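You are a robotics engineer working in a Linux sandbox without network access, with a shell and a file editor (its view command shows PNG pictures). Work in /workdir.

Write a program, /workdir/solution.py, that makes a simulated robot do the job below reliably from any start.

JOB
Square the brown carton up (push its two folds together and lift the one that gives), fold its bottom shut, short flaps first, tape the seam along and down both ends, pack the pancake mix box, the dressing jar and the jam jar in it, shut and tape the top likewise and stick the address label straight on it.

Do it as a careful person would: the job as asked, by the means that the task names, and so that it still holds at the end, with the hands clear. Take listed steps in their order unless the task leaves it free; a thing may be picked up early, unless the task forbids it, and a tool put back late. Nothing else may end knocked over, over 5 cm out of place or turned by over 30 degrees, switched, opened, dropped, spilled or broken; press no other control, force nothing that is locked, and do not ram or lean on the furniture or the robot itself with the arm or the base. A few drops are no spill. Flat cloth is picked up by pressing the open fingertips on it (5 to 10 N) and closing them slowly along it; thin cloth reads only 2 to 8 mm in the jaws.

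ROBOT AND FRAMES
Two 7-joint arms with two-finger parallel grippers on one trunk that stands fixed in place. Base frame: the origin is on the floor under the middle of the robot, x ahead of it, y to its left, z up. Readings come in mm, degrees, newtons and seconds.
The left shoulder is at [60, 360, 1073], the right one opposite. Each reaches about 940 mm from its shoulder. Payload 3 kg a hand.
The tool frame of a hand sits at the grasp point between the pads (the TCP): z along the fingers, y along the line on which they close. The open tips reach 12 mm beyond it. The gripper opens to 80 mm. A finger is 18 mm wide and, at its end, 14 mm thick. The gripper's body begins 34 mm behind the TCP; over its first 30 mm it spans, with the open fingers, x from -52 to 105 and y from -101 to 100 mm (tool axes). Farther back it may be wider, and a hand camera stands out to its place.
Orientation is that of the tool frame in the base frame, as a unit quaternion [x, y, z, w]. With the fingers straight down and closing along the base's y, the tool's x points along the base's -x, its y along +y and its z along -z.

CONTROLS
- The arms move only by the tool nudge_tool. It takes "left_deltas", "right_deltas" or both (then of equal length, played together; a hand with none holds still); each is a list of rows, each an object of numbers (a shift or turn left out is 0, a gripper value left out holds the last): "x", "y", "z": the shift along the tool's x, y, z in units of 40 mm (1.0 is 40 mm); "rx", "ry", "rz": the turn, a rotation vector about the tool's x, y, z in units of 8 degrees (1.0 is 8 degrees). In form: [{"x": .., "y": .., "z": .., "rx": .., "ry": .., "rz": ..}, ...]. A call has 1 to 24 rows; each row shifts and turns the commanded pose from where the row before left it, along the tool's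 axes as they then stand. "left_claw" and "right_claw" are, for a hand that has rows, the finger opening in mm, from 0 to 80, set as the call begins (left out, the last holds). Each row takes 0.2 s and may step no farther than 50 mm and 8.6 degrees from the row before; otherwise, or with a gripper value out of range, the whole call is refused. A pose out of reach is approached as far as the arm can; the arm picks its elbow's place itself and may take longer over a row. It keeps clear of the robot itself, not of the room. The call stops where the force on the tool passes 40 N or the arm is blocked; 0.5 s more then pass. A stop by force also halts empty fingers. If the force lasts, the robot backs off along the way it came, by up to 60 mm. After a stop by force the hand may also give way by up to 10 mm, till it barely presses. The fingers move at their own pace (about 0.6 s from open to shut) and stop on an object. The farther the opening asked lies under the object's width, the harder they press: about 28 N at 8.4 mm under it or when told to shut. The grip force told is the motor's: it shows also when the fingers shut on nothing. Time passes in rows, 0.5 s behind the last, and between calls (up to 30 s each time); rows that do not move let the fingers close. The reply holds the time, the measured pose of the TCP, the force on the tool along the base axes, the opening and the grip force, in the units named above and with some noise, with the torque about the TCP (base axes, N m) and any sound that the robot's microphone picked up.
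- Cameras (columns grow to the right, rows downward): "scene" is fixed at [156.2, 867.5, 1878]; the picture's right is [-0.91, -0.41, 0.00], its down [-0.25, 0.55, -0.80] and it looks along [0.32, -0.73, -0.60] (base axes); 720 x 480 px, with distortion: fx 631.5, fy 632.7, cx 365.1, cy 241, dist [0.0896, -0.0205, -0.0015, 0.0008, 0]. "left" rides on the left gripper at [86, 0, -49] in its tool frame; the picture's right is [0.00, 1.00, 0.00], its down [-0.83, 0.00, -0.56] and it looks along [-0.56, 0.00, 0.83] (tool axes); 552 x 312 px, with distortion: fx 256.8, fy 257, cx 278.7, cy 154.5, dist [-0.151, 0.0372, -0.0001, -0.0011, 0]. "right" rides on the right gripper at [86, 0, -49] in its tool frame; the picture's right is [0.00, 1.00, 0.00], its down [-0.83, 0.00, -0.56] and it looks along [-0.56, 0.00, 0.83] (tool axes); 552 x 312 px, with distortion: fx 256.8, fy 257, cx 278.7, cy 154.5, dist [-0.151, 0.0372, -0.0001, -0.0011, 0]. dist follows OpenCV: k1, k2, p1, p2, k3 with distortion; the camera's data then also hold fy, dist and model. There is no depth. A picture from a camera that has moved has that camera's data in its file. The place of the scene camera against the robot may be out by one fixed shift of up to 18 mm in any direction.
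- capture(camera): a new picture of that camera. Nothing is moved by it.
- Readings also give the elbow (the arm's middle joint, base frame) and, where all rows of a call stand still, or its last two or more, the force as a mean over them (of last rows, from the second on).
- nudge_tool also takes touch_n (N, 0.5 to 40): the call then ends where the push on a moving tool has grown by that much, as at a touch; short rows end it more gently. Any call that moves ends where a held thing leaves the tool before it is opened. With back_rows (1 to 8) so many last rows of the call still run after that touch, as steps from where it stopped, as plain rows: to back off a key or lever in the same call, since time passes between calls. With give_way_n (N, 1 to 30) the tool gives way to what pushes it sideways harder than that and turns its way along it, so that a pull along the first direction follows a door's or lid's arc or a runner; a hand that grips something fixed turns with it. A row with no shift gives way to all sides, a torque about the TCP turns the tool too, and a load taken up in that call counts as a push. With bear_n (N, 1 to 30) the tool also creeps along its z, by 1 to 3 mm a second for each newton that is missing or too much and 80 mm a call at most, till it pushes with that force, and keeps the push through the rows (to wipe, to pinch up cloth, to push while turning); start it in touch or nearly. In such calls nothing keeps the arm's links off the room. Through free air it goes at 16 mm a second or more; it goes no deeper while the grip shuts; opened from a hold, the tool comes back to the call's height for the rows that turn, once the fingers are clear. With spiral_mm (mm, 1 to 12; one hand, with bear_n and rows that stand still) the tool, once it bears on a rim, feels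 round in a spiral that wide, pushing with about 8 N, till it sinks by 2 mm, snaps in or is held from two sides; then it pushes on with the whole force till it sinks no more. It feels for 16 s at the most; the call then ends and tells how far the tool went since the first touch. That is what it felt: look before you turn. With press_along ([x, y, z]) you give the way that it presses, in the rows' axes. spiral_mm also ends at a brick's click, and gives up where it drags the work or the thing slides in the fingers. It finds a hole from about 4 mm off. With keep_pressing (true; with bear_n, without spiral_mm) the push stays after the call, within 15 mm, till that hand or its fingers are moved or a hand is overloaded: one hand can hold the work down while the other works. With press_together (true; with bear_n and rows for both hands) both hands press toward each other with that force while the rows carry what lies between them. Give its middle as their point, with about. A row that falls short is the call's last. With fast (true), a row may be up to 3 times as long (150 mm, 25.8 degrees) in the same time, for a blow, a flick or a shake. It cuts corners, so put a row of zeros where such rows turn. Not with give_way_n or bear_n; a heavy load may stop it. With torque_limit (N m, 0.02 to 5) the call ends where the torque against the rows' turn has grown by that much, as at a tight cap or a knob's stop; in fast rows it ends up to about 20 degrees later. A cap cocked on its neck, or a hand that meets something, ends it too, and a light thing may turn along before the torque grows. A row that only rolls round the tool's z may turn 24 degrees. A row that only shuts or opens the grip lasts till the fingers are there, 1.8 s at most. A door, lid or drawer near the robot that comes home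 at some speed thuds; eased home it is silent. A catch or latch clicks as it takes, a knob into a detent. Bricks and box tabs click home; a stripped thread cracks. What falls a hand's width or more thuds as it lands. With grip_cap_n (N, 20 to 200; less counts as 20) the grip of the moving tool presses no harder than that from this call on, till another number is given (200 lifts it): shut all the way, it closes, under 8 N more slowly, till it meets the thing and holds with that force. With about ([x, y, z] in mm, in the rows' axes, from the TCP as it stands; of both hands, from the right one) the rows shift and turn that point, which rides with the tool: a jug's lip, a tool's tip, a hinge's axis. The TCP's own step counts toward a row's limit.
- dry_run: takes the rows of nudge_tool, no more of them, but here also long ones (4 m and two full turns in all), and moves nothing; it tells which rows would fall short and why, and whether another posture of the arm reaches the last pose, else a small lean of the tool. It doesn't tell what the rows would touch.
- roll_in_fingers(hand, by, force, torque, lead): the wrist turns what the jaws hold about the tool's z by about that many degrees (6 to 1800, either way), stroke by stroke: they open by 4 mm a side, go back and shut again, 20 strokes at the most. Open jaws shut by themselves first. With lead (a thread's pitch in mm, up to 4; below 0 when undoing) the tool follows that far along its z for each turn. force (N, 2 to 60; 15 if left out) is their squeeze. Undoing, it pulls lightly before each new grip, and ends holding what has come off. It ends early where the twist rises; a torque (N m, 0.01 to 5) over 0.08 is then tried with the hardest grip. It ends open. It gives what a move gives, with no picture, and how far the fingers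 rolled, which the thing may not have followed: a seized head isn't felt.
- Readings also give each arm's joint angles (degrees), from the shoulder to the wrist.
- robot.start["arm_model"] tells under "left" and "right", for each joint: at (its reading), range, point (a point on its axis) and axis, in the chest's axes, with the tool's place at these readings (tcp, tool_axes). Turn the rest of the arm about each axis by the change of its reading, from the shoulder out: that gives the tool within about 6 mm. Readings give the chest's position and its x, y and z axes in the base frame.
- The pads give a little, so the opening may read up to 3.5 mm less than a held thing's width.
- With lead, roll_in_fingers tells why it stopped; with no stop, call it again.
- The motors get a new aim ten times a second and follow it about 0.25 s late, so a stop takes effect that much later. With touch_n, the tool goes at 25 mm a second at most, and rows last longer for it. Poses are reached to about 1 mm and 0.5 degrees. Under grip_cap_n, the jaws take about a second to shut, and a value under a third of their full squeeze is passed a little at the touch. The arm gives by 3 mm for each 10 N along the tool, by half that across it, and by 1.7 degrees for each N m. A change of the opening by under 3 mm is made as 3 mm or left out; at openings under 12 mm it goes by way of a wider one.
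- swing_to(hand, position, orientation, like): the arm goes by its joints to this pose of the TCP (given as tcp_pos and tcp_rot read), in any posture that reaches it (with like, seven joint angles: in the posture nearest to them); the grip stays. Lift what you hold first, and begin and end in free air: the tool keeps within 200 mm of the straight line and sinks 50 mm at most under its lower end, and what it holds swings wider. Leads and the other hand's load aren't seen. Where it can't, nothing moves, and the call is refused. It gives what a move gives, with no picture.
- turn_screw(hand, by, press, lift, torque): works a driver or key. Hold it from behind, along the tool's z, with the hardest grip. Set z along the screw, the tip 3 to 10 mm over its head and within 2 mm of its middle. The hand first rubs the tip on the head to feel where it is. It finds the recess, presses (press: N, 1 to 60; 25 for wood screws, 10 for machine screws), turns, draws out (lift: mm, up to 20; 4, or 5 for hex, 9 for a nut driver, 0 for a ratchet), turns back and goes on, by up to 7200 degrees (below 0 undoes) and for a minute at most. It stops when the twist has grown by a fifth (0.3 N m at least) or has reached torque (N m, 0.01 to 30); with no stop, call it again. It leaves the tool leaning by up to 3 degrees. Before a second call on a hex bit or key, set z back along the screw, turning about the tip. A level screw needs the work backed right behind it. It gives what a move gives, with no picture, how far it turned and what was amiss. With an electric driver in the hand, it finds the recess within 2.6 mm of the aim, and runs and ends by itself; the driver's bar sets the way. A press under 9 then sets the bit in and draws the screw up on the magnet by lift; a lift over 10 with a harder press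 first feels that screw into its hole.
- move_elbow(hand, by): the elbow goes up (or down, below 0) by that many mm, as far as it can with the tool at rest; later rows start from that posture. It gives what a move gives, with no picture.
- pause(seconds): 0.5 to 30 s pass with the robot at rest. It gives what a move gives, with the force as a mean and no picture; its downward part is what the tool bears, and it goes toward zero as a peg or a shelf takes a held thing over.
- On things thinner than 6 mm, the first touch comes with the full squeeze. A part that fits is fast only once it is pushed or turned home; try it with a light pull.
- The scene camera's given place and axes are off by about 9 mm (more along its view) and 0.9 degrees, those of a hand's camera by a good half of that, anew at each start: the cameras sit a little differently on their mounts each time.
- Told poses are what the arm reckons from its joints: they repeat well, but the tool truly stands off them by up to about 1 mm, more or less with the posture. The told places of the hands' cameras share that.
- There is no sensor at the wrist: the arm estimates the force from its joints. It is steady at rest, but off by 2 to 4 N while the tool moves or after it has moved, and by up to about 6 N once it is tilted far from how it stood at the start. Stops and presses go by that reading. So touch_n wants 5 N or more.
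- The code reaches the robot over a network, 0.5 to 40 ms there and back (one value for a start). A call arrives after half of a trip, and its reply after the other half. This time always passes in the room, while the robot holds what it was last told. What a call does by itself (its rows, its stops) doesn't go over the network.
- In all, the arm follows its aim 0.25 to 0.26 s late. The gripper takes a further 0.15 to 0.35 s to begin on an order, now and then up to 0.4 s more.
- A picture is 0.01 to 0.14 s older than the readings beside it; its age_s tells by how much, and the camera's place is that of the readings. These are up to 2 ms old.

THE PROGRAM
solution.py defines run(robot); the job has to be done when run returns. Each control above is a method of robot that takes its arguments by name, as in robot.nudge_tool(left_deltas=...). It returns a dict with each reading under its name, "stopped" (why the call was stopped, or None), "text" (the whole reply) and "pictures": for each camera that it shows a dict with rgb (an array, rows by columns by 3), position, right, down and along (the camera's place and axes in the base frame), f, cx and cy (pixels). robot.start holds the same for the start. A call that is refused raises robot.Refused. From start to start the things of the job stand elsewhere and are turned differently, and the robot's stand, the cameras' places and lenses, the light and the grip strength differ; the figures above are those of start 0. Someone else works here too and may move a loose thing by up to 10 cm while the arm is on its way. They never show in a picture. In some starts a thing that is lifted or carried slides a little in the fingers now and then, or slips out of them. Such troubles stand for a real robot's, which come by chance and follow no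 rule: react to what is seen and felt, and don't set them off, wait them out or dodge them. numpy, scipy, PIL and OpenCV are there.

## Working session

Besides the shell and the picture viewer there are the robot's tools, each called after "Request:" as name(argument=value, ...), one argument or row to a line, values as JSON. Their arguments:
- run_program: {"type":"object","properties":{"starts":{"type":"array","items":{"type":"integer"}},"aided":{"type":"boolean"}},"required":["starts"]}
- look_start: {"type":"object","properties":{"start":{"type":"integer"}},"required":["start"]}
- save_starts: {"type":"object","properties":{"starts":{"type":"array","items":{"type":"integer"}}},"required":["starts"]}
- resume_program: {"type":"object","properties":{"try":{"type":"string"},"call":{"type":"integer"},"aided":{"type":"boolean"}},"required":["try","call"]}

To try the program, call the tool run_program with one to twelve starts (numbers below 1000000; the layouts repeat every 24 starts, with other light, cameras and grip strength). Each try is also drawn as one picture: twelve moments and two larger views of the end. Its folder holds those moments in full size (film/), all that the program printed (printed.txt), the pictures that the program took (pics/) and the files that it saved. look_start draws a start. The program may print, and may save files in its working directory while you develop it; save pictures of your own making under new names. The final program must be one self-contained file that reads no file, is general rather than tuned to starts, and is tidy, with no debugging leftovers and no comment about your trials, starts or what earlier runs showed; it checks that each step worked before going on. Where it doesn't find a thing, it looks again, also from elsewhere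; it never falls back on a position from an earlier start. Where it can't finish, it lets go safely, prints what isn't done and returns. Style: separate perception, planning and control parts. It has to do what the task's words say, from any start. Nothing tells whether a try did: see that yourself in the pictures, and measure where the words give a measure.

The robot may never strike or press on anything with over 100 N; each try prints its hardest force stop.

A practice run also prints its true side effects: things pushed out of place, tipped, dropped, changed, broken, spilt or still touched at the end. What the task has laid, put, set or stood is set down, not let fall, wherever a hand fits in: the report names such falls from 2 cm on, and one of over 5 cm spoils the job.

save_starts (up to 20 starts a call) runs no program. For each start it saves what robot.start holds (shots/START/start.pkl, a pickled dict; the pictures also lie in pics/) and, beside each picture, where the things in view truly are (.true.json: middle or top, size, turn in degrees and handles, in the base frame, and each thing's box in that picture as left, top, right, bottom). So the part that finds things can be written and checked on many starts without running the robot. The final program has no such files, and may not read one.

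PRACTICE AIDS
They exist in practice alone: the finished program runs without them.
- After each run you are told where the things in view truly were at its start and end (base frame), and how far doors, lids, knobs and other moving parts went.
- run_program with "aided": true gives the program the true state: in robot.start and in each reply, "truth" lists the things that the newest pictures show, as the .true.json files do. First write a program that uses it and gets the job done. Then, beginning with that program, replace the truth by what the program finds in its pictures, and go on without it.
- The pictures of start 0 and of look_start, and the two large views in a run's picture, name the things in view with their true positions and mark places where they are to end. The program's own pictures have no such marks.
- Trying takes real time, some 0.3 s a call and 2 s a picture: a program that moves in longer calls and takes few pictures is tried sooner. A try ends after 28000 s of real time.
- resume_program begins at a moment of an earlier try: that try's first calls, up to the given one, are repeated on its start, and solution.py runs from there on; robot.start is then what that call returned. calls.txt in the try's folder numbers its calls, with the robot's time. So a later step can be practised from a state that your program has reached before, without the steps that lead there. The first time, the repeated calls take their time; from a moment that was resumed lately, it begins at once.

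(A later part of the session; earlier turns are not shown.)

```bash
cd /workdir && sed -n 330,620p src/60_job.py
```

```text
            carton = self.room.carton
            goal = self.planner.site().at_height(carton.pose.p[2])
            if np.all(np.abs(goal.inner(carton.pose.p)) < (10, 18, 1)) and goal.angle_to(carton.pose) < 3.5 or abs(carton.upper[RIGHT]) > 25:
                return
            path = self.planner.best((flap_slide(carton, goal, camera) for camera in (1, -1)), CARTON)
            self.mover.reach('right', path, (CARTON,), 30)
            body.go('right', path[1], step=8)
            expect(1 < body.grip('right', 0) < 7, 'the flap is not in the fingers')
            body.go('right', *path[2:], step=5, swivel=2)
            body.grip('right', 30)
            body.go('right', path[-1].backed(50))
            self.inspect(carton.changed(pose=goal))

    def fold_short_flaps(self):
        for wall in (FAR, NEAR):
            if self.room.carton.upper[wall] < 35:
                above, fold, leaving = short_folding(self.room.carton, wall)
                self.ride_flap(above, fold)
                self.body.go('right', *leaving, step=8)
                expect(self.inspect(self.room.carton.with_flap(wall, 55)).upper[wall] > 35, 'a short flap has not folded')

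    def fold_left_flap(self):
        """The right hand holds the short flaps down till the left flap lies over them."""
        body, mover, carton = self.body, self.mover, self.room.carton
        (hold, _), first = short_hold(carton, 90), carton.upper[LEFT]
        if first < 35:
            mover.reach('right', [hold.raised(90), hold], (CARTON,), 80)
            body.go('right', hold.raised(65))
            for pose, opening in (short_hold(carton, angle) for angle in (54, 60, 66, 73, 81, 90)):
                body.go('right', pose, claw=opening, step=4)
            self.room.carton = carton.with_flap(FAR, 90).with_flap(NEAR, 90)
        fold, rest = long_folding(carton, 'left', first, max(45, first)), long_folding(carton, 'left', max(45, first), 85)
        above = [fold[0].raised(20).moved(carton.pose.y * 60), fold[0].raised(20), fold[0].raised(9)]
        mover.reach('left', above + fold, (CARTON,), 0, later=rest + [seam_press(carton), side_press(carton)])
        self.press_along('left', above[1:], fold)
        if first < 35:
            body.go('right', hold.backed(25), step=5)
            body.go('right', hold.backed(150))
        body.go('left', *rest, step=5)
        self.room.carton = self.room.carton.with_flap(LEFT, 85)

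    def fold_long_flaps(self):
        """The flaps shut together, so that neither comes down on the other's fingertips.  The left hand ends astride the seam."""
        self.fold_left_flap()
        body, carton = self.body, self.room.carton
        fold, together = long_folding(carton, 'right', carton.upper[RIGHT], 55), {hand: long_folding(carton, hand, 55, 90) for hand in HANDS}
        above = [fold[0].raised(40), fold[0].raised(9)]
        self.mover.reach('right', above + fold + together['right'], (CARTON,), 0)
        self.press_along('right', above, fold)
        body.go('left', *long_folding(carton, 'left', 85, 55), step=5)
        body.move(together, step=5)
        body.go('left', seam_press(carton), claw=30, step=3, swivel=4)
        body.go('right', together['right'][-1].raised(12), step=4)
        body.go('right', together['right'][-1].backed(110))
        self.holding = True
        expect(self.inspect(carton.changed(upper=SHUT)).upper == SHUT, 'the flaps are not shut')

    def hold_seam(self):
        press = seam_press(self.room.carton)
        self.park('right')
        self.mover.reach('left', [press.raised(70), press], (CARTON,), 30, later=[side_press(self.room.carton)])
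        self.press_along('left', [press.raised(18)], [press] * 2)
        self.holding = True

    def close(self):
        self.stage_gun()
        carton = self.room.carton
        if self.inspect(carton, carton.changed(upper=SPRUNG)).upper == SHUT:
            self.hold_seam()
        else:
            self.centre()
            self.fold_short_flaps()
            self.centre()
            self.fold_long_flaps()
        self.tape()

    def tip(self):
        """Both hands squeeze the carton between its long walls and give it a quarter turn."""
        body, carton, site = self.body, self.room.carton, self.planner.site()
        down, inward, turning, outward, up = parts = quarter_turn(carton, site)
        self.mover.reach_both({hand: [pose for paths in parts for pose in paths[hand]] for hand in HANDS}, (CARTON,), {'left': 0, 'right': 80})
        body.move(down, step=20)
        body.move(inward, step=2)
        expect((body.force('left') - body.force('right')) @ carton.pose.y > 14, 'the fingers have missed the walls')
        body.move(turning, step=7, swivel=3)
        body.move(outward, step=3)
        body.move(up)
        self.inspect(tipped(carton, site), carton)

    def turn_over(self):
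        carton = self.room.carton
        self.inspect(carton, *([] if carton.lower == SHUT else [tipped(carton, self.planner.site())]))
        for _ in range(4):
            if self.room.carton.lower != SHUT:
                self.clear(self.planner.working_space())
                self.tip()
        expect(self.room.carton.lower == SHUT, 'the carton does not turn over')

    def push_flaps(self, above, pairs):
        """Both hands come down beside two opposite flaps and push them at once, so that the carton stays put."""
        paths = by_hand(pairs)
        self.mover.reach_both({hand: [path[0].raised(above)] + path for hand, path in paths.items()}, (CARTON,),
                              dict.fromkeys(HANDS, 50))
        self.body.move(paths, step=8)
        self.body.move({hand: [path[-1].raised(above)] for hand, path in paths.items()})

    def open_out(self):
        """Sets the goods ready, then bends the long flaps far out to let the hand in."""
        planner = self.planner
        self.centre()
        space = planner.working_space()
        for name in GOODS * 2:
            place, fetch = self.room.places[name], functools.partial(planner.fetching, space=space)
            if not planner.takeable(name, place, 6) or not planner.packable(name, place, 4) and possible(lambda: fetch(name)):
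                self.shift([name], fetch, space)
        self.clear(space)
        carton = self.inspect()
        self.push_flaps(50, [long_spread(carton, angle) for angle in np.r_[span(14, -135, 10), -135, -135, span(-120, -30, 15)]])
        carton = self.inspect(carton.with_flap(LEFT, -68).with_flap(RIGHT, -68))
        expect(max(carton.upper[LEFT], carton.upper[RIGHT]) < -55, 'the long flaps are not open wide')

    def gather(self):
        carton = self.inspect()
        first = min(carton.upper[LEFT], carton.upper[RIGHT]) - 12
        pairs = [long_gather(carton, angle) for angle in np.r_[span(first, 18, 10), span(8, -22, 10)]]
        beside = {hand: pose.moved(carton.pose.y * SIDES[hand] * 22) for hand, pose in pairs[0].items()}
        self.push_flaps(70, [beside] + pairs)
        carton = self.inspect(carton.with_flap(LEFT, -6).with_flap(RIGHT, -6))
        expect(min(carton.upper[LEFT], carton.upper[RIGHT]) > -18, 'the long flaps have not come up')

    # ---- taping

    def slide_gun(self, plan):
        _, path, change = self.approach(GUN, lambda: self.planner.gun_dragging(plan()), 44)
        start = self.room.places[GUN]
        self.gun_home = self.gun_home or start
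        self.press_along('right', [change @ path[1]], [change @ path[2]] + path[3:-1], step=4)
        self.room.places[GUN] = path[-2] @ (change @ path[2]).inverse() @ start
        self.body.go('right', path[-1], step=15)

    def stage_gun(self):
        """Slides the gun to where its handle can be taken."""
        for _ in range(5):
            if self.planner.grip_room(self.find(GUN)) >= 0:
                return
            self.slide_gun(self.planner.gun_fetching)
        raise Trouble('the tape gun does not come within reach')

    def take_gun(self):
        places = self.room.places
        self.stage_gun()
        self.approach(GUN, lambda: ('right', [(places[GUN] @ GUN_HOLD).raised(by) for by in (90, 0, 110)]), 50)
        self.gun_home, grip = self.gun_home or places[GUN], places[GUN] @ GUN_HOLD
        self.take('right', GUN, grip, HANDLE_WIDTH, 0)
        self.body.go('right', grip.raised(100), step=20)

    def return_gun(self):
        places = self.room.places
        for _ in range(5):
            if self.find(GUN).distance_to(self.gun_home) < 20 and places[GUN].angle_to(self.gun_home) < 12:
                return
            self.slide_gun(lambda: self.planner.gun_slide(self.gun_home) or between(places[GUN], self.gun_home))
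        raise Trouble('the tape gun does not go back to its place')

    def roll_tape(self, far, top, near):
        """Runs the roller over the carton.  Returns how often tape was heard to rip off the roll on each stretch."""
        body, carton, rips = self.body, self.room.carton, []
        ahead, aside = carton.pose.x, side_press(carton)
        body.sounds.clear()
        self.press_along('right', [far[0].moved(ahead * 20), far[0].moved(ahead * 12)], far, step=3)
        rips.append(body.sounds.count('rip'))
        snap(self, 'far')
        body.go('right', *top[:5], step=4)
        body.go('left', body.aim['left'].raised(19), step=5)
        body.go('left', body.aim['left'].moved(carton.pose.y * 40 + Z * 30), aside.raised(39), claw=40)
        self.press_along('left', [aside.raised(18)], [aside] * 2)
        body.go('right', *top[5:], step=5, swivel=2)
        rips.append(body.sounds.count('rip') - sum(rips))
        snap(self, 'top')
        body.go('right', *near, step=3, swivel=3)
        return rips + [body.sounds.count('rip') - sum(rips)]

    def cut_tape(self, cut):
        body, box = self.body, self.room.carton.pose
        body.go('right', *cut, step=6, swivel=3)
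        for ahead in range(8, 26, 2):
            if 'snap' not in body.sounds:
                body.go('right', cut[-1].moved(box.x * ahead), step=2)
        note('cut', ahead)
        body.go('right', cut[-1].moved(-box.x * 25), step=5)
        body.go('right', cut[-1].moved(-box.x * 25 - box.y * 170).at_height(1080), step=20)
        expect('snap' in body.sounds, 'the tape is not cut')

    def tape(self):
        """Lays one strip.  After a strip that has not stuck everywhere, the next is pressed on harder."""
        body, lid = self.body, self.room.carton.lid()
        self.take_gun()
        far, top, near, cut = taping(lid)
        start = far[0].moved(lid.x * 20)
        self.mover.reach('right', [start.raised(100), start] + far + top[:5], (CARTON,), step=25, later=top[5:] + near + cut)
        sunk = self.eyes.gun_sinking(self.picture())
        note('sunk', sunk)
        expect(abs(body.opening('right') - HANDLE_WIDTH) < 5 and sunk < 16, 'the tape gun has slipped in the fingers')
        *tracks, cut = taping(lid, max(0, sunk - 1), 2.5 * self.poor_strips)
        rips = self.roll_tape(*tracks)
        note('rips', rips)
        snap(self, 'near')
        self.cut_tape(cut)
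        body.go('left', body.aim['left'].moved(lid.y * 30 + Z * 60))
        self.holding = False
        self.park('left')
        self.put_back('right')
        self.poor_strips = 0 if rips[0] >= 3 and rips[2] >= 2 and sum(rips) >= 16 else self.poor_strips + 1
        expect(not self.poor_strips and self.inspect().upper == SHUT, 'the tape has not stuck all along the seam and down both ends')

    # ---- labelling

    def label_path(self):
        """The peeling path, with the camera on a side that also suits the laying."""
        feeder, lid = self.room.places[FEEDER], self.room.carton.lid()
        arm, solids = self.mover.arms['right'], self.room.solids(FEEDER, CARTON)
        camera = max((-1, 1), key=lambda camera: min(arm.best_rating(path, solids, finger_balls(0))
                                                     for path in (label_peeling(feeder, camera), label_laying(lid, camera))))
        return 'right', label_peeling(feeder, camera)

    def find_label(self):
        """Where the label lies on the lid, in the lid's frame; or None."""
        lid = self.inspect().lid()
        for picture in itertools.islice(self.views(lid.p, 260, 15), 3):
            place = self.eyes.seek_label(picture)
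            if place:
                return lid.inverse() @ place
        return None

    def lay_label(self):
        body, lid = self.body, self.room.carton.lid()
        _, peel, change = self.approach(FEEDER, self.label_path, 50)
        path = label_laying(lid, np.sign(peel[0].x @ self.room.places[FEEDER].y))
        body.go('right', change @ peel[1], step=5)
        body.grip('right', 0)
        body.go('right', *(change @ pose for pose in peel[2:]), step=5)
        self.mover.loads['right'] = LABEL_BALLS
        try:
            self.mover.reach('right', path, (CARTON, *GOODS), step=15)
        finally:
            self.mover.loads['right'] = NO_LOAD
        snap(self, 'over')
        body.go('right', *path[1:], step=4)
        body.go('right', path[-1].raised(4), claw=12)
        body.rest(1)
        body.go('right', path[-1].raised(4).backed(40), step=3)
        body.go('right', path[-1].raised(70).backed(40))

    def press_label(self):
        lid, stops = self.room.carton.lid(), span(48, -48, 16)
        self.mover.reach('right', [label_dab(lid, stops[0], -50), label_dab(lid, stops[-1], 0)], (CARTON,), 24)
        for along in stops:
            self.press_along('right', [label_dab(lid, along, -8)], [label_dab(lid, along, depth) for depth in (5, 5, -8)])
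        self.body.go('right', label_dab(lid, stops[-1], -80))

    def label(self):
        self.inspect()
        if not self.labelled:
            self.lay_label()
            self.labelled = True
        self.press_label()
        place = self.find_label()
        note('label', place and (place.p, place.yaw))
        self.labelled = place is not None
        expect(self.labelled, 'the label is not on the carton')
        expect(abs(wrap(place.yaw, 180)) < 10, 'the label is askew')


def run(robot):
    job = Job(robot)
    steps = job.steps()
    for done, (_, step) in enumerate(steps):
        complaint = job.attempt(step)
        if complaint:
            print('Stopped because %s.  Not done: %s.' % (complaint, '; '.join(task for task, _ in steps[done:])))
            return
    job.let_go()
```

```bash
cd /workdir && cat src/25_eyes.py
```

```text
# =============================================================================================
# Perception: the things
# =============================================================================================

def jar_look(colour):
    return Outline.circle(62.8 * Z, 24.2, colour), JAR_HEIGHT * Z, colour, 0


def gun_outline():
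    """The ring of the roll, the top of the handle and the end of the roller."""
    hub = vec(36.6, 10.7, 54.1)
    core = Outline.circle(hub, 38.1, ORANGE)
    handle = Outline.lines([(-34, -7.5, 43.5), (-151.4, -7.5, 43.5), (-151.4, -26.8, 43.5), (-34, -26.8, 43.5)], RED, 7)
    return Outline.join([Outline(core.points, core.along, -core.inward, core.colours), Outline.circle(hub, 53.6, ORANGE), handle,
                         Outline.circle(vec(141.6, -50.9, 54.2), 12, DARK, 10)])


HANDLE_DEPTH = 33          # before the camera, when the gun is held
LABEL_OUTLINE = Outline.rectangle((-58, 58), (-38.2, 38.2), 0.8, WHITE)
LABEL_MIDDLE = LABEL_END + X * LABEL_LENGTH / 2
LOOKS = {               # each thing's outline, a point on it with its colour, and how far it may be turned on the table
    PANCAKE: (Outline.rectangle((-52.8, 52.8), (-27, 27), 40.7, YELLOW), PANCAKE_SIZE[2] * Z, YELLOW, 90),
    DRESSING: jar_look(GREEN),
    JAM: jar_look(RED),
    GUN: (gun_outline(), GUN_HUB, RED, 180),
    FEEDER: (LABEL_OUTLINE.placed(Pose(LABEL_MIDDLE)), LABEL_MIDDLE, WHITE, 75),
    LABEL: (LABEL_OUTLINE, 0 * Z, WHITE, 90),
    LEAFLET: (Outline.lines([(-5, 210, 190), (-69.6, 210, 5), (-69.6, -210, 5), (-5, -210, 190)], CREAM, 20, vec(-0.94, 0, 0.33)),
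              vec(-30, 0, 90), ANY, 20),
    TABLE: (Outline.rectangle((-TABLE_DEPTH / 2, TABLE_DEPTH / 2), (-TABLE_WIDTH / 2, TABLE_WIDTH / 2), 0, GREY, 45), 0 * Z, ANY, 0),
}


RESTING_FLAPS = ((0, 0, 0, 0), (0, 55, 0, 55), (0, 88, 52, 88), SPRUNG, (-68, 0, -68, 0))
FLAP_FACE = np.array([(x, face * CARD / 2, z) for x in range(-60, 61, 20) for z in (12, 29, 46, 63) for face in (-1, 1)])


@functools.lru_cache()
def plate_outline(wall, flap):
    """Both faces of a wall, or of a flap without its hinge."""
    half, height = (WIDTH / 2, SHORT_HINGE) if wall % 2 else (LENGTH / 2, LONG_HINGE)
    corners = ([(2 - half, 0), (2 - half, FLAP), (half - 2, FLAP), (half - 2, 0)] if flap
               else [(-half, -height), (-half, height), (half, height), (half, -height), (-half, -height)])
    return Outline.join([Outline.lines([(x, face * CARD / 2, z) for x, z in corners], BROWN, 12, Y) for face in (-1, 1)])


def carton_outline(carton):
    """The walls and the upper flaps, and the lower ones too while it lies."""
    ends = (1,) if carton.stands() else (1, -1)
    return Outline.join([plate_outline(k, False).placed(carton.wall(k)) for k in range(4)]
                        + [plate_outline(k, True).placed(carton.flap(k, end=end)) for k in range(4) for end in ends])


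def variants(carton):
    """Other ways in which the carton's creases may have come to rest."""
    if carton.lies() and carton.skew > 10:
        return [carton.sheared(skew) for skew in range(2, 135, 11)]
    return [carton.changed(upper=upper) for upper in RESTING_FLAPS if carton.stands() and carton.upper != SHUT]


def grid(reach_x, reach_y, step):
    return np.array([(x, y, 0) for x in np.arange(-(reach_x // step), reach_x // step + 1) * step
                     for y in np.arange(-(reach_y // step), reach_y // step + 1) * step], float)


class Eyes:
    """Keeps the room up to date from the pictures of the hands' cameras."""

    def __init__(self, room):
        self.room = room
        self.mounts = dict.fromkeys(HANDS, Pose((0, 0, 0)))

    def view(self, picture):
        table = self.room.places.get(TABLE, BEFORE_ROBOT)
        return View(picture, self.mounts[picture['hand']], table.outer(grid(TABLE_DEPTH / 2 - 10, TABLE_WIDTH / 2 - 10, 12)))

    def outline(self, name, thing):
        return carton_outline(thing) if name == CARTON else LOOKS[name][0].placed(thing)

    def shown(self, name, thing, view):
        """Which points of a thing's outline a view should show.  The red and green edges are round and show only as contours."""
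        outline = self.outline(name, thing)
        solids = self.room.solids(name, TABLE) + (thing.solids() if name == CARTON else [])
        contour = (outline.inward * (outline.points - view.camera.p)).sum(axis=1) < 15
        return view.shows(outline.points, solids) & (contour | ~np.isin(outline.colours, (RED, GREEN)))

    def spots(self, name, views, colour, height, step):
        """The points over the table, and not on other things, at which some view shows a thing's colour."""
        points = self.room.places[TABLE].outer(grid(TABLE_DEPTH / 2, TABLE_WIDTH / 2, step)) * (1, 1, 0) + height * Z
        points = points[np.max([view.share(colour, view.project(points)) for view in views], axis=0) > 0.5]
        return points[clearance(points[:, None] - 20 * Z, self.room.solids(name, TABLE, CARTON)) > 0]

    def seek(self, name, views, guess, reach=2000, step=8):
        """Looks for a thing within reach of a guessed place.  Returns its place, or None."""
        outline, anchor, colour, freedom = LOOKS[name]
        about = guess.outer(anchor)
        shifts = grid(reach, reach, step) if colour == ANY else self.spots(name, views, colour, about[2], step) - about
        shifts = shifts[np.linalg.norm(shifts, axis=1) <= reach]
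        if not len(shifts):
            return None
        turns = span(-freedom, freedom, math.degrees(1.4 * step / np.linalg.norm(outline.points - anchor, axis=1).max())) if freedom else [0]
        place = shifted(guess, search([(view, outline.placed(guess), 1) for view in views], about, shifts, turns, step), about)
        shown, cameras = [self.shown(name, place, view) for view in views], [view.camera for view in views]
        change, agreeing = adjust(lambda change: (outline.placed(shifted(place, change)), cameras), (9, 9, 5 if freedom else 0.01), views, shown)
        self.report(name, shifted(place, change), views, shown, agreeing)
        return shifted(place, change) if agreeing.sum() >= max(9, (0.25 if len(views) > 1 else 0.45) * np.sum(shown)) else None

    def report(self, *_):
        pass

    @staticmethod
    def seek_table(views, step=12):
        """The place at which the table would cover most of the grey that the views show, and least else; or None."""
        choices, points = [], grid(600, 816, step).reshape(1 + 1200 // step, -1, 3)
        near = np.linalg.norm(points, axis=-1) < 280
        for yaw in span(-60, 60, 3):
            frame = Pose.upright(BEFORE_ROBOT.p, yaw)
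            pixels = [view.project(frame.outer(points)) for view in views]
            grey, seen = (sum(view.share(colour, uv) for view, uv in zip(views, pixels)) for colour in (GREY, ANY))
            covered = near * cv2.blur((grey - 0.3 * seen) / np.maximum(seen, 1), (TABLE_WIDTH // step, TABLE_DEPTH // step),
                                      borderType=cv2.BORDER_CONSTANT)
            choices.append((covered.max(), frame @ Pose(points.reshape(-1, 3)[covered.argmax()])))
        share, place = max(choices, key=lambda choice: choice[0])
        return place if share > 0.05 else None

    def survey(self, pictures):
        """Finds what it can of the table and the things on it.  Returns whether that is all of them."""
        room, table = self.room, self.seek_table([self.view(picture) for picture in pictures])
        if table is None:
            return False
        room.places.clear()
        room.places[TABLE] = table
        views = [self.view(picture) for picture in pictures]
        for name in (LEAFLET, FEEDER, GUN, *GOODS):
            place = (self.seek(name, views, table @ Pose((TABLE_DEPTH / 2 - 70, TABLE_WIDTH / 4, 0)), 130, 16) if name == LEAFLET
                     else self.seek(name, views, table))
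            if place:
                room.places[name] = place
        room.carton, share = self.seek_flat(views, Carton.lying(table, 2), 60)
        return len(room.places) == len(SHAPES) and share > 0.25

    def seek_flat(self, views, guess, freedom):
        """Looks for the flat carton all over the table."""
        about = guess.floor().at(0, -WIDTH / 2, 2 * CARD)
        shifts = self.spots(CARTON, views, BROWN, about[2], 20) - about
        if not len(shifts):
            return guess, 0
        rim = Outline.rectangle((-ON_FLAPS, ON_FLAPS), (-LENGTH / 2 - WIDTH, LENGTH / 2), 2 * CARD, BROWN, 25).placed(guess.floor())
        change = search([(view, rim, 1) for view in views], about, shifts, span(-freedom, freedom, 6), 20)
        return self.fit_carton(guess.changed(pose=shifted(guess.pose, change, about)), views)

    def calibrate(self, pictures):
        """Finds how the right camera truly sits on its mount, so that all things agree in all pictures."""
        views, room = [self.view(picture) for picture in pictures], self.room
        things, mount = {**room.places, CARTON: room.carton}, self.mounts['right']

        def changed(changes):
            moved = {name: thing.changed(pose=shifted(thing.pose, change)) if name == CARTON else shifted(thing, change)
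                     for (name, thing), change in zip(things.items(), changes[6:].reshape(-1, 3))}
            return moved, mount @ Pose(changes[:3], from_rotvec(np.radians(changes[3:6])))

        def model(changes):
            moved, mount = changed(changes)
            return Outline.join([self.outline(*item) for item in moved.items()]), [view.told @ mount for view in views]
        shown = [np.concatenate([self.shown(name, thing, view) for name, thing in things.items()]) for view in views]
        spreads = [5] * 3 + [0.6] * 3 + [value for name in things for value in (9, 9, 0.01 if name in (DRESSING, JAM) else 3)]
        changes, agreeing = adjust(model, spreads, views, shown, (12, 10, 8, 6, 4, 3, 2, 2))
        moved, self.mounts['right'] = changed(changes)
        self.report('all', model(changes)[0], views, shown, agreeing)
        room.carton = moved.pop(CARTON)
        room.places.update(moved)

    def locate(self, name, picture, reach=170):
        place = self.seek(name, [self.view(picture)], self.room.places[name], reach, 6)
        if place:
            self.room.places[name] = place
        return place is not None

    def seek_label(self, picture):
        return self.seek(LABEL, [self.view(picture)], self.room.carton.lid() @ Pose((0, LABEL_ASIDE, 0)), 80, 6)

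    def gun_sinking(self, picture):
        """How far the gun has slid out of the fingers: its handle passes right under the camera and narrows as it goes."""
        red, green, blue = cv2.split(cv2.blur(picture['rgb'][20:60, 130:-130].astype(np.float32), (3, 3)))
        width = np.median([np.ptp(np.flatnonzero(row)) if row.any() else 0 for row in red > 1.7 * np.maximum(green, blue)])
        return picture['f'] * (HANDLE_WIDTH - 1) / (width + 1) - HANDLE_DEPTH + self.mounts['right'].p[2]

    def glance(self, view):
        """Notes where things have gone that a view should show and does not."""
        for name, place in self.room.places.items():
            shown = self.shown(name, place, view)
            if name != TABLE and shown.mean() > 0.4 and not self.room.carton.holds(place):
                outline = self.outline(name, place).part(shown)
                if view.evidence(*vars(outline).values(), 6).mean() < 0.35:
                    found = self.seek(name, [view], place, 130)
                    if found and found.distance_to(place) > 12:
                        self.room.places[name] = found

    def fit_carton(self, carton, views):
        """The carton near a guess that suits the views best, and the share of its edges that they bear out."""
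        flaps, skew = carton.stands() and carton.upper != SHUT, carton.skew > 10 and SHUT not in (carton.upper, carton.lower)
        cameras = [view.camera for view in views]

        def changed(changes):
            moved = carton.changed(pose=shifted(carton.pose, changes), upper=carton.upper + changes[3:7] * flaps)
            return moved.sheared(carton.skew + changes[7] * skew)
        shown = [self.shown(CARTON, carton, view) for view in views]
        changes, agreeing = adjust(lambda changes: (carton_outline(changed(changes)), cameras), (9, 9, 4, 6, 6, 6, 6, 5), views, shown)
        self.report(CARTON, changed(changes), views, shown, agreeing)
        return changed(changes), agreeing.sum() / max(40, np.sum(shown))

    def suits(self, carton, views):
        """How well the views bear out those edges of a carton that they should show."""
        outlines = [carton_outline(carton).part(self.shown(CARTON, carton, view)) for view in views]
        return sum((view.evidence(*vars(outline).values(), 2) - 0.25) @ view.weights(outline.points) for view, outline in zip(views, outlines))

    def seek_carton(self, carton, views, reach, step):
        outlines = [carton_outline(carton).part(self.shown(CARTON, carton, view)) for view in views]
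        sights = [(view, outline, view.weights(outline.points)) for view, outline in zip(views, outlines)]
        change = search(sights, carton.pose.p, grid(reach, reach, step), span(-reach / 5, reach / 5, step / 2.5), step)
        return carton.changed(pose=shifted(carton.pose, change))

    def seek_flaps(self, carton, views):
        """The carton with the angles of the flaps that suit the views best."""
        walls, angles = ((LEFT, RIGHT), range(0, 61, 4)) if carton.upper == SHUT else ((LEFT, RIGHT, FAR, NEAR), range(-81, 91, 3))
        for wall in walls if carton.stands() else ():
            def score(guess):
                face = guess.flap(wall).outer(FLAP_FACE)
                return (self.suits(guess, views) - sum(view.unevenness(face[view.shows(face, guess.solids())]) for view in views) / 2
                        - abs(guess.upper[wall] - self.room.carton.upper[wall]) / 15)
            carton = max((carton.with_flap(wall, angle) for angle in (carton.upper[wall], *angles)), key=score)
        return carton

    def seek_among(self, guesses, views):
        """The carton that the best of some guesses leads to, and the share of its edges that the views bear out."""
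        guess = max((self.seek_carton(guess, views, 110, 10) for guess in guesses), key=lambda guess: self.suits(guess, views))
        return self.fit_carton(self.seek_carton(self.seek_flaps(guess, views), views, 10, 5), views)

    def inspect(self, pictures, others=()):
        """Finds the carton near where it is expected.  One picture is enough only if it shows it just as expected."""
        carton, views = self.room.carton, [self.view(picture) for picture in pictures]
        found, share = self.seek_flat(views, carton, 30) if carton.skew < 10 else self.seek_among([carton], views)
        if len(views) == 1:
            if share < 0.62 or found.pose.distance_to(carton.pose) > 15 or np.abs(np.subtract(found.upper, carton.upper)).max() > 15:
                return False
        elif share < 0.62 and (others or variants(carton)):
            fits = (found, share), self.seek_among([*others, *variants(carton)], views)
            found, share = max(fits, key=lambda fit: self.suits(fit[0], views))
        if share < 0.44:
            return False
        self.room.carton = found
        self.glance(views[-1])
        return True
```

```bash
cd /workdir && cat dev/harness.py dev/fake.py; cat tmp/mk2.sh tmp/fk.sh
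```

```text
import time, json, pickle, traceback
np.set_printoptions(precision=1, suppress=True, linewidth=200)
_print = print
def print(*a):
    with open('log.txt', 'a') as f: _print(*a, file=f)
    if a and str(a[0]) in ('FAIL', 'DONE'): _print(*a)
TRUE_NAMES = {GUN: 'red tape gun', LABEL: 'address label'}
pk = lambda P: P and (P.p, P.R)
def packed_room(room):
    c = room.carton
    return dict(places={k: pk(v) for k, v in room.places.items()}, centred=1, carton=c and dict(pose=pk(c.pose), upper=c.upper, lower=c.lower, skew=c.skew))
class Logger(Eyes):
    def attach(s, job):
        s.job, s.T, s.n, s.tally, s.calls = job, {}, 0, '', 0; b = job.body; ask = b.ask
        def asked(control, **k):
            rep = ask(control, **k); s.calls += 1
            if rep.get('pictures'): s.T = {t['name']: t for t in rep.get('truth', [])}
            if rep['stopped'] and 'touch_n' not in k: print('    stopped', str(rep['stopped'])[:90], 'call', s.calls, *[(h[0], b.pose(h).p, b.force(h), b.opening(h), b.joints(h)[0].round()) for h in HANDS if h + '_deltas' in k or k.get('hand') == h])
            if 'short' in rep['text']: print('    SHORT', [l[:200] for l in rep['text'].split('\n') if 'short' in l], rep.get('left_joint angles'), rep.get('right_joint angles'))
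            if 'thud' in rep['text']: print('    THUD t%.0f' % rep['clock'])
            elif any(l.startswith('heard') and 'rip' not in l for l in rep['text'].split('\n')): print('    heard t%.0f' % rep['clock'], [l[:100] for l in rep['text'].split('\n') if l.startswith('heard')])
            return rep
        b.ask = asked
    def report(s, name, thing, views, shown, agreeing): s.tally += ' %s %d/%d' % (name[:4], agreeing.sum(), np.sum(shown))
    def keep(s, kind, name, views, prior):
        s.n += 1; j = s.job
        vs = [{**{k: v for k, v in view.items() if k != 'rgb'}, 'png': cv2.imencode('.png', view['rgb'])[1]} for view in views]
        pickle.dump(dict(kind=kind, name=name, views=vs, prior=prior, after=packed_room(s.room), truth=s.T, mount=pk(s.mounts['right']), home=pk(j.gun_home), holding=j.holding,
                         tool=pk(j.body.pose('right')), q={h: j.body.joints(h) for h in HANDS}, w={h: j.body.opening(h) for h in HANDS}, opening=j.body.opening('right'), clock=j.body.reading['clock']), open('look%03d.pkl' % s.n, 'wb'))
        out = '  %3d t%.0f' % (s.n, j.body.reading['clock']); return out
    def off(s, name):
        t, P = s.T.get(TRUE_NAMES.get(name, name)), s.room.places.get(name)
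        if not t or not P: return ''
        return 'err(%.1f %.1f %.1f)%s' % (*(P.p[:2] - t['centre'][:2]), 0 if 'jar' in name else wrap(P.yaw - t['yaw'], 90), ' TILT %s' % t['tilt'] if t['tilt'] else '')
    def carton_off(s):
        c = s.room.carton; F = [t for n, t in s.T.items() if n.endswith('flap') and 'pivot' in t]; W = [t for n, t in s.T.items() if n.endswith('wall')]
        if not F: return ''
        keys = [(k, e) for k in range(4) for e in (1, -1)]; H = np.array([c.flap(k, end=e).p for k, e in keys]); idx = [np.linalg.norm(H - t['pivot'], axis=1).argmin() for t in F]
        d = np.mean([H[i] - t['pivot'] for t, i in zip(F, idx)], axis=0); up = {keys[i][0]: t['now'] for t, i in zip(F, idx) if keys[i][1] > 0}
        return 'err%s true %s%s' % (d, ' '.join('%.0f' % up[k] if k in up else '-' for k in range(4)) if c.stands() else '', ' skew %.1f' % (180 - W[0]['now'] if 'back' in W[0]['name'] else W[0]['now']) if W else '')
    def survey(s, views):
        s.tally = ''; prior = packed_room(s.room); ok = Eyes.survey(s, views)
        print(s.keep('survey', None, views, prior) if not ok else ' ', 'survey', len(views), ok, s.tally); return ok
    def calibrate(s, views):
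        s.tally = ''; prior = packed_room(s.room); Eyes.calibrate(s, views); m = s.mounts['right']
        print(s.keep('calibrate', None, views, prior), len(views), s.tally, 'mount', m.p, np.degrees(to_rotvec(m.R)), *['%s %s %.0f' % (n[:4], P.p[:2], P.yaw) for n, P in s.room.places.items()])
    def moved(s, prior, but):
        return ' '.join('GLANCE %s %s' % (n, P.p[:2] - prior['places'][n][0][:2]) for n, P in s.room.places.items() if n != but and np.abs(P.p - prior['places'][n][0]).max() > 1)
    def locate(s, name, view, *a):
        s.tally = ''; prior = packed_room(s.room); ok = Eyes.locate(s, name, view, *a); P = s.room.places[name]; by = np.linalg.norm(P.p - prior['places'][name][0])
        print(s.keep('locate', name, [view], prior), view['hand'][0], '' if ok else 'MISS', s.tally, P.p[:2], round(P.yaw), s.off(name), 'BY %.0f' % by if by > 8 else '', s.moved(prior, name)); return ok
    def seek_label(s, view):
        s.tally = ''; P = Eyes.seek_label(s, view); t = s.T.get('address label'); lid = s.room.carton.lid()
        print(s.keep('label', LABEL, [view], packed_room(s.room)), s.tally, t and (lid.inner(t['centre']), wrap(t['yaw'] - lid.yaw, 90), t['tilt'])); return P
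    def inspect(s, views, *a):
        s.tally = ''; prior = packed_room(s.room); ok = Eyes.inspect(s, views, *a); c = s.room.carton; P = c.floor() if c.lies() else c.pose if c.stands() else pivot(c, 0); by = np.linalg.norm(c.pose.p - prior['carton']['pose'][0])
        print(s.keep('inspect', None, views, prior), '' if ok else 'MISS', s.tally, P.p[:2], '%.1f' % P.yaw, np.round(c.upper).astype(int) if c.stands() else '', '%.1f' % c.skew, s.carton_off(), 'BY %.0f' % by if by > 8 else '', s.moved(prior, None)); return ok
JOBS = []
def dev_job(robot, resume=None):
    job = Job(robot); JOBS.append(job); job.eyes = Logger(job.room); job.eyes.attach(job); b = job.body
    if resume:
        b.rest(); b.aim = {h: b.pose(h) for h in HANDS}; d = resume['after']; c = d['carton']
        job.room.places.update({n: Pose(*P) for n, P in d['places'].items()}); job.room.carton = Carton(Pose(*c['pose']), c['upper'], c['lower'], c['skew'])
        job.eyes.mounts['right'] = Pose(*resume['mount']); job.gun_home = resume['home'] and Pose(*resume['home']); job.holding = resume['holding']
    return job
def st(job, tag=''):
    b = job.body; print(tag, 't%.0f' % b.reading['clock'], *[f"{h[0].upper()} {b.pose(h).p} F{b.force(h)} w{b.opening(h)}" for h in HANDS])
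def chk(job, tag=''):
    b = job.body; F = [b.force(h) for h in HANDS]; b.picture('scene'); print('   ', tag, job.eyes.carton_off(), *F)
def snap(job, tag):
    b = job.body; F = [b.force(h) for h in HANDS]; view = job.picture(); e = job.eyes; t = e.T.get('red tape gun' if 'right' in job.taken else 'address label')
    print(e.keep('snap', tag, [view], None), tag, *F, b.opening('right'), 'rips %d snaps %d' % (b.sounds.count('rip'), b.sounds.count('snap')), t and (b.pose('right').inner(t['centre']), t['tilt']))
def note(tag, e):
    if tag != 'trouble': return print('  NOTE', tag, e)
    J = JOBS[-1]; print(J.eyes.keep('trouble', str(e), [], None), 'state', *[J.body.joints(h)[0].round() for h in HANDS])
    print('  TROUBLE', e, [(f.name, f.lineno) for f in traceback.extract_tb(e.__traceback__)[1:] if f.name not in ('go', 'move', 'expect')])
def steps(job, first=0, last=99):
    for k, (task, step) in list(enumerate(job.steps()))[first:last + 1]:
        print('==', k, step.__name__, round(job.body.reading['clock']), 'call', job.eyes.calls)
        try: complaint = job.attempt(step)
        except Exception as e: complaint = traceback.format_exc()
        if complaint: print('FAIL', complaint); st(job); job.body.picture('scene'); return
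    if last > 90: job.let_go(); print('DONE', round(job.body.reading['clock']))
"""kinematic stand-in: python3 dev/fake.py layout [steps]"""
import sys, glob, pickle, json, time, traceback
exec(compile(''.join(open(f).read() for f in sorted(glob.glob('/workdir/src/*.py'))), '/workdir/tmp/all.py', 'exec'))
open('/workdir/tmp/all.py', 'w').write(''.join(open(f).read() for f in sorted(glob.glob('/workdir/src/*.py'))))
np.set_printoptions(precision=0, suppress=True, linewidth=200)
class Fake:
    class Refused(Exception): pass
    def __init__(s, layout):
        s.start = d = pickle.load(open(f'/workdir/shots/{layout}/start.pkl', 'rb'))
        chest = Pose(d['chest position'], np.array(d['chest axes'], float).T)
        s.arms = {h: Arm(d['arm_model'][h], chest) for h in HANDS}
        s.q = {h: np.array([d[h + '_joint angles']], float) for h in HANDS}; s.w = {h: 80. for h in HANDS}
        s.cmd = {h: s.pose(h) for h in HANDS}; s.t = 0; s.calls = 0; s.reset(); s.start.update(s.reply())
    def reset(s): s.margin = {h: (99, 0) for h in HANDS}; s.gap = 999; s.room = {h: (999, '') for h in HANDS}; s.swings = 0
    def pose(s, h): p, R, *_ = s.arms[h].chain(s.q[h]); return Pose(p[0], R[0])
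    def reply(s):
        r = dict(stopped=None, text='heard: snap rip rip rip rip', clock=s.t); s.calls += 1
        for h in HANDS:
            P = s.pose(h); v = to_rotvec(P.R); a = np.linalg.norm(v) + 1e-12
            r.update({h + '_tcp_pos': P.p, h + '_tcp_rot': [*(v / a * math.sin(a / 2)), math.cos(a / 2)], h + '_contact_force': [0, 0, 0], h + '_width': s.w[h], h + '_joint angles': s.q[h][0]})
        return r
    def watch(s):
        B = {h: s.arms[h].balls(s.q[h], s.job.mover.loads[h]) for h in HANDS}
        (a, ra), (b, rb) = B['left'], B['right']
        D = np.linalg.norm(a[0][:, None] - b[0][None], axis=2) - ra[:, None] - rb[None]
        if D.min() < s.gap: s.gap = D.min(); s.where = [f.lineno for f in traceback.extract_stack() if f.filename.endswith('all.py')][:2], [int(i) for i in np.unravel_index(D.argmin(), D.shape)]
        for h in HANDS:
            m = np.minimum(s.q[h] - s.arms[h].limits[:, 0], s.arms[h].limits[:, 1] - s.q[h])[0]; s.margin[h] = min(s.margin[h], (round(m.min()), int(m.argmin()) + 1))
            n = 6 + len(HAND_BALLS)
            for name, P in s.job.room.places.items():
                s.room[h] = min(s.room[h], (round(float(clearance(B[h][0][0][:n], [x.placed(P) for x in SHAPES[name]], B[h][1][:n]))), name[:5]))
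    def nudge_tool(s, **k):
        hs = [h for h in HANDS if h + '_deltas' in k]
        for h in hs: s.w[h] = k.get(h + '_claw', s.w[h])
        for i in range(len(k[hs[0] + '_deltas'])):
            for h in hs:
                r = k[h + '_deltas'][i]; g = lambda n: r.get(n, 0)
                s.cmd[h] = s.cmd[h] @ Pose(vec(g('x'), g('y'), g('z')) * 40, from_rotvec(np.radians(vec(g('rx'), g('ry'), g('rz')) * 8)))
                for _ in range(3): s.q[h] = np.clip(s.arms[h].nearer(s.q[h], s.cmd[h])[0], s.arms[h].limits[:, 0] - [0, 0, 0, 6, 0, 0, 0], s.arms[h].limits[:, 1])
            s.t += 0.2
            if i % 2 == 0 or i == len(k[hs[0] + '_deltas']) - 1: s.watch()
        s.t += 0.6; return s.reply()
    def swing_to(s, hand, position, orientation, like):
        *ax, w = orientation; n = np.linalg.norm(ax) + 1e-12
        s.cmd[hand] = Pose(position, from_rotvec(np.array(ax) / n * 2 * math.atan2(n, w))); s.q[hand] = np.array([like]); s.t += 4; s.swings += 1; return s.reply()
    def dry_run(s, **k): return dict(text='')
    def pause(s, seconds): s.t += seconds; return s.reply()
    def capture(s, camera): return dict(s.reply(), pictures={camera: {}})
def truth(layout):
    T = {}
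    for f in glob.glob(f'/workdir/shots/{layout}/pics/*true.json') + glob.glob(f'/workdir/runs/005_start{layout}/truth.json') + glob.glob(f'/workdir/dev/truth{layout}.json'):
        d = json.load(open(f))
        for t in d if isinstance(d, list) else d['things']: T[t['name']] = t
    return T
class FakeEyes:
    def __init__(s, room, layout): s.room, s.layout = room, layout
    def survey(s, views):
        T = truth(s.layout); P = s.room.places
        P.update({TABLE: Pose((792, -331, 740)), LEAFLET: Pose((971, -120, 740)), GUN: Pose.upright((917, -606, 740), 90)})
        L = T['address label']; P[FEEDER] = Pose.upright(vec(*L['centre'][:2], 740) + heading(L['yaw'] + 90) * 26, L['yaw'] + 90)
        for n, k in [(GUN, 'red tape gun'), (LEAFLET, LEAFLET)] + [(g, g) for g in GOODS]:
            if k in T: P[n] = Pose.upright((*T[k]['centre'][:2], 740), 0 if 'jar' in n else T[k]['yaw'] + 90 * (n == LEAFLET))
        t = T['brown carton inside']; s.room.carton = Carton.lying(Pose.upright(vec(*t['top'][:2], 740) + heading(t['yaw'] + 90) * 45, t['yaw'] + 90), 2)
        return True
    def calibrate(s, views): s.n = len(views)
    def locate(s, name, view): return True
    def inspect(s, views, *a): return True
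    def gun_sinking(s, p): return 0
    def seek_label(s, p): return s.room.carton.lid()
def expect(condition, complaint):
    if not condition and any(w in complaint for w in ('reach', 'no way')): raise Trouble(complaint)
def lab(*a): pass
snap = st = chk = lab
def note(k, t): k == 'trouble' and print('  trouble', t)
def why(job, hand, path, handled=(), extra=NO_LOAD, q=None):
    arm = job.mover.arms[hand]; q = arm.postures(path[0]) if q is None else q
    if not len(q): print('   no posture at', path[0].p); return
    trail, margin = arm.follow(q, path)
    for i in np.argsort(-margin)[:3]:
        tr = trail[:, i]; m = np.minimum(tr - arm.limits[:, 0], arm.limits[:, 1] - tr); k, j = np.unravel_index(m.argmin(), m.shape)
        mid, rad = arm.balls(tr, extra); out = []
        things = {n: [x.placed(P) for x in SHAPES[n]] for n, P in job.room.places.items()}; things[CARTON] = job.room.carton.solids()
        for n, S in things.items():
            if n in handled: continue
            d = np.min([(x.distance(mid) - rad)[:, :len(rad) - len(extra) * x.support] for x in S if not x.support or len(S) == 1] or [np.full((1, 1), 999)], axis=0) if n != TABLE else (S[0].distance(mid) - rad)[:, :len(rad) - len(extra)]
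            a, b = np.unravel_index(d.argmin(), d.shape)
            if d.min() < 15: out.append('%s %.0f step %d ball %d' % (n, d.min(), a, b))
        print('   q', q[i], 'arm %.0f' % arm.room(tr[:, None], [], extra, job.mover.other_arm(hand))[0], 'margin %.0f j%d at %d/%d' % (margin[i], j + 1, k, len(tr)), out)
_reach = Mover.reach
def reach(self, hand, path, handled=(), claw=None, step=45, beside=None, later=()):
    try: return _reach(self, hand, path, handled, claw, step, beside, later)
    except Trouble:
        job = self.body.robot.job; ex = np.vstack([self.loads[hand], finger_balls(self.body.opening(hand))])
        if len(path) > 1 or '-v' in sys.argv:
            print('  no way', hand, self.body.aim[hand].p, '->', path[0].p, 'other gap', len(self.arms[hand].postures(path[0])) and self.arms[hand].room(self.arms[hand].postures(path[0])[None], [], ex, self.other_arm(hand)).max(initial=-999)); why(job, hand, list(path), handled, ex); why(job, hand, list(path)[:1] * 2, (), ex)
            if '-v' in sys.argv:
                R = Routes(self.arms[hand], self.body.joints(hand), self.body.aim[hand], self.room.solids(), ex, self.other_arm(hand)); print('  from', R.q)
                for hgt in (1040,):
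                    lifted, hover = (pose.at_height(max(hgt, pose.p[2])) for pose in (R.start, path[0]))
                    for cr in R.direct(lifted, hover): why(job, hand, [R.start] + cr + list(path), (), ex, R.q)
        raise
Mover.reach = reach
def make(layout):
    robot = Fake(layout); job = robot.job = Job(robot); job.eyes = FakeEyes(job.room, layout); return robot, job
STEPS = 'survey square_up stand_up close return_gun turn_over open_out pack gather close return_gun label'.split()
_carry = Job.carry
def carry(job, name, plan):
    _carry(job, name, plan); job.body.robot.moves.append(name[0] + ('' if job.room.places[name].p[2] < 742 else '*'))
Job.carry = carry
_take = Job.take
def take(job, hand, name, grasp, width, claw):
    _take(job, hand, name, grasp, width, claw); job.body.robot.w[hand] = width
Job.take = take
def save(job, layout, k):
    r = job.body.robot; pk = lambda P: (P.p, P.R); c = job.room.carton
    pickle.dump((r.q, r.w, {h: pk(r.cmd[h]) for h in HANDS}, {n: pk(P) for n, P in job.room.places.items()}, c and (pk(c.pose), c.upper, c.lower, c.skew), job.gun_home and pk(job.gun_home), job.holding), open(f'/workdir/tmp/st/{layout}_{k}.pkl', 'wb'))
def load(layout, k):
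    r, job = make(layout); r.q, r.w, cmd, places, c, home, job.holding = pickle.load(open(f'/workdir/tmp/st/{layout}_{k}.pkl', 'rb'))
    r.cmd = {h: Pose(*cmd[h]) for h in HANDS}; job.body.aim = dict(r.cmd); job.body.reading.update(r.reply()); job.gun_home = home and Pose(*home); r.moves = []
    job.room.places.update({n: Pose(*P) for n, P in places.items()}); job.room.carton = c and Carton(Pose(*c[0]), *c[1:]); return r, job
def from_look(run, n, q=None, key='after'):
    d = pickle.load(open(glob.glob(f'/workdir/runs/{run}/look{n:03d}.pkl')[0], 'rb')); r, job = make(int(run.split('start')[1]) % 24); s = d[key]; c = s['carton']; r.moves = []
    job.room.places.update({n: Pose(*P) for n, P in s['places'].items()}); job.room.carton = Carton(Pose(*c['pose']), c['upper'], c['lower'], c['skew'])
    job.gun_home = d['home'] and Pose(*d['home']); job.holding = d['holding']
    if 'q' in d: r.q, r.w = dict(d['q']), dict(d['w'])
    else:
        for h, P in (('left', PARKS['left']), ('right', Pose(*d['tool']))):
            Q = r.arms[h].postures(P); r.q[h] = Q[[np.abs(Q[:, [2, 4]]).sum(axis=1).argmin()]]
    r.q.update({h: np.array([v], float) for h, v in (q or {}).items()}); sync(r, job); return r, job
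def sync(r, job): r.cmd = {h: r.pose(h) for h in HANDS}; job.body.aim = dict(r.cmd); job.body.reading.update(r.reply())
if __name__ == '__main__':
    quiet = '-q' in sys.argv
    for arg in [a for a in sys.argv[1:] if a[0] != '-']:
        layout, first, last = ([int(a) for a in arg.split(':')] + [0, 99])[:3] if ':' not in arg else ([int(a) for a in arg.split(':')] * 1 + [int(arg.split(':')[1])])[:3]
        robot, job = load(layout, first) if first else make(layout)
        for k, name in list(enumerate(STEPS))[first:last + 1]:
            save(job, layout, k); layout_ = layout
            robot.reset(); t = time.time(); robot.moves = getattr(robot, 'moves', [])
            try: getattr(job, name)()
            except Trouble as e:
                print('%d:%d' % (layout, k), name, 'TROUBLE', e, [(f.name, f.lineno) for f in traceback.extract_tb(e.__traceback__)[1:]]); break
            bad = min(m[0] for m in robot.margin.values()) < 10 or robot.gap < -2 or min(r[0] for r in robot.room.values()) < -1
            if bad or not quiet: print('%d:%d' % (layout, k), '%-9s t%4.0f n%3d cpu%3.0f swings %d gap %3.0f' % (name, robot.t, robot.calls, time.time() - t, robot.swings, robot.gap), *robot.margin.values(), *robot.room.values(), robot.where if robot.gap < 5 else '')
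        print(layout, 'end', round(robot.t), robot.calls, *robot.moves)
#!/bin/bash
cd /workdir; cat src/*.py dev/harness.py > solution.py; cat >> solution.py; python3 -m py_compile solution.py
#!/bin/bash
cd /workdir; export OMP_NUM_THREADS=1
L=(${@:-0 1 2 3 5 7 8 9 10 11 12 14 15 16 17 18 19 20 21 22 23}); n=${#L[@]}; h=$((n/2))
python3 dev/fake.py -q ${L[@]:0:$h} > tmp/f1.txt 2>&1 & python3 dev/fake.py -q ${L[@]:$h} > tmp/f2.txt 2>&1; wait
cat tmp/f1.txt tmp/f2.txt | cut -c1-220
```

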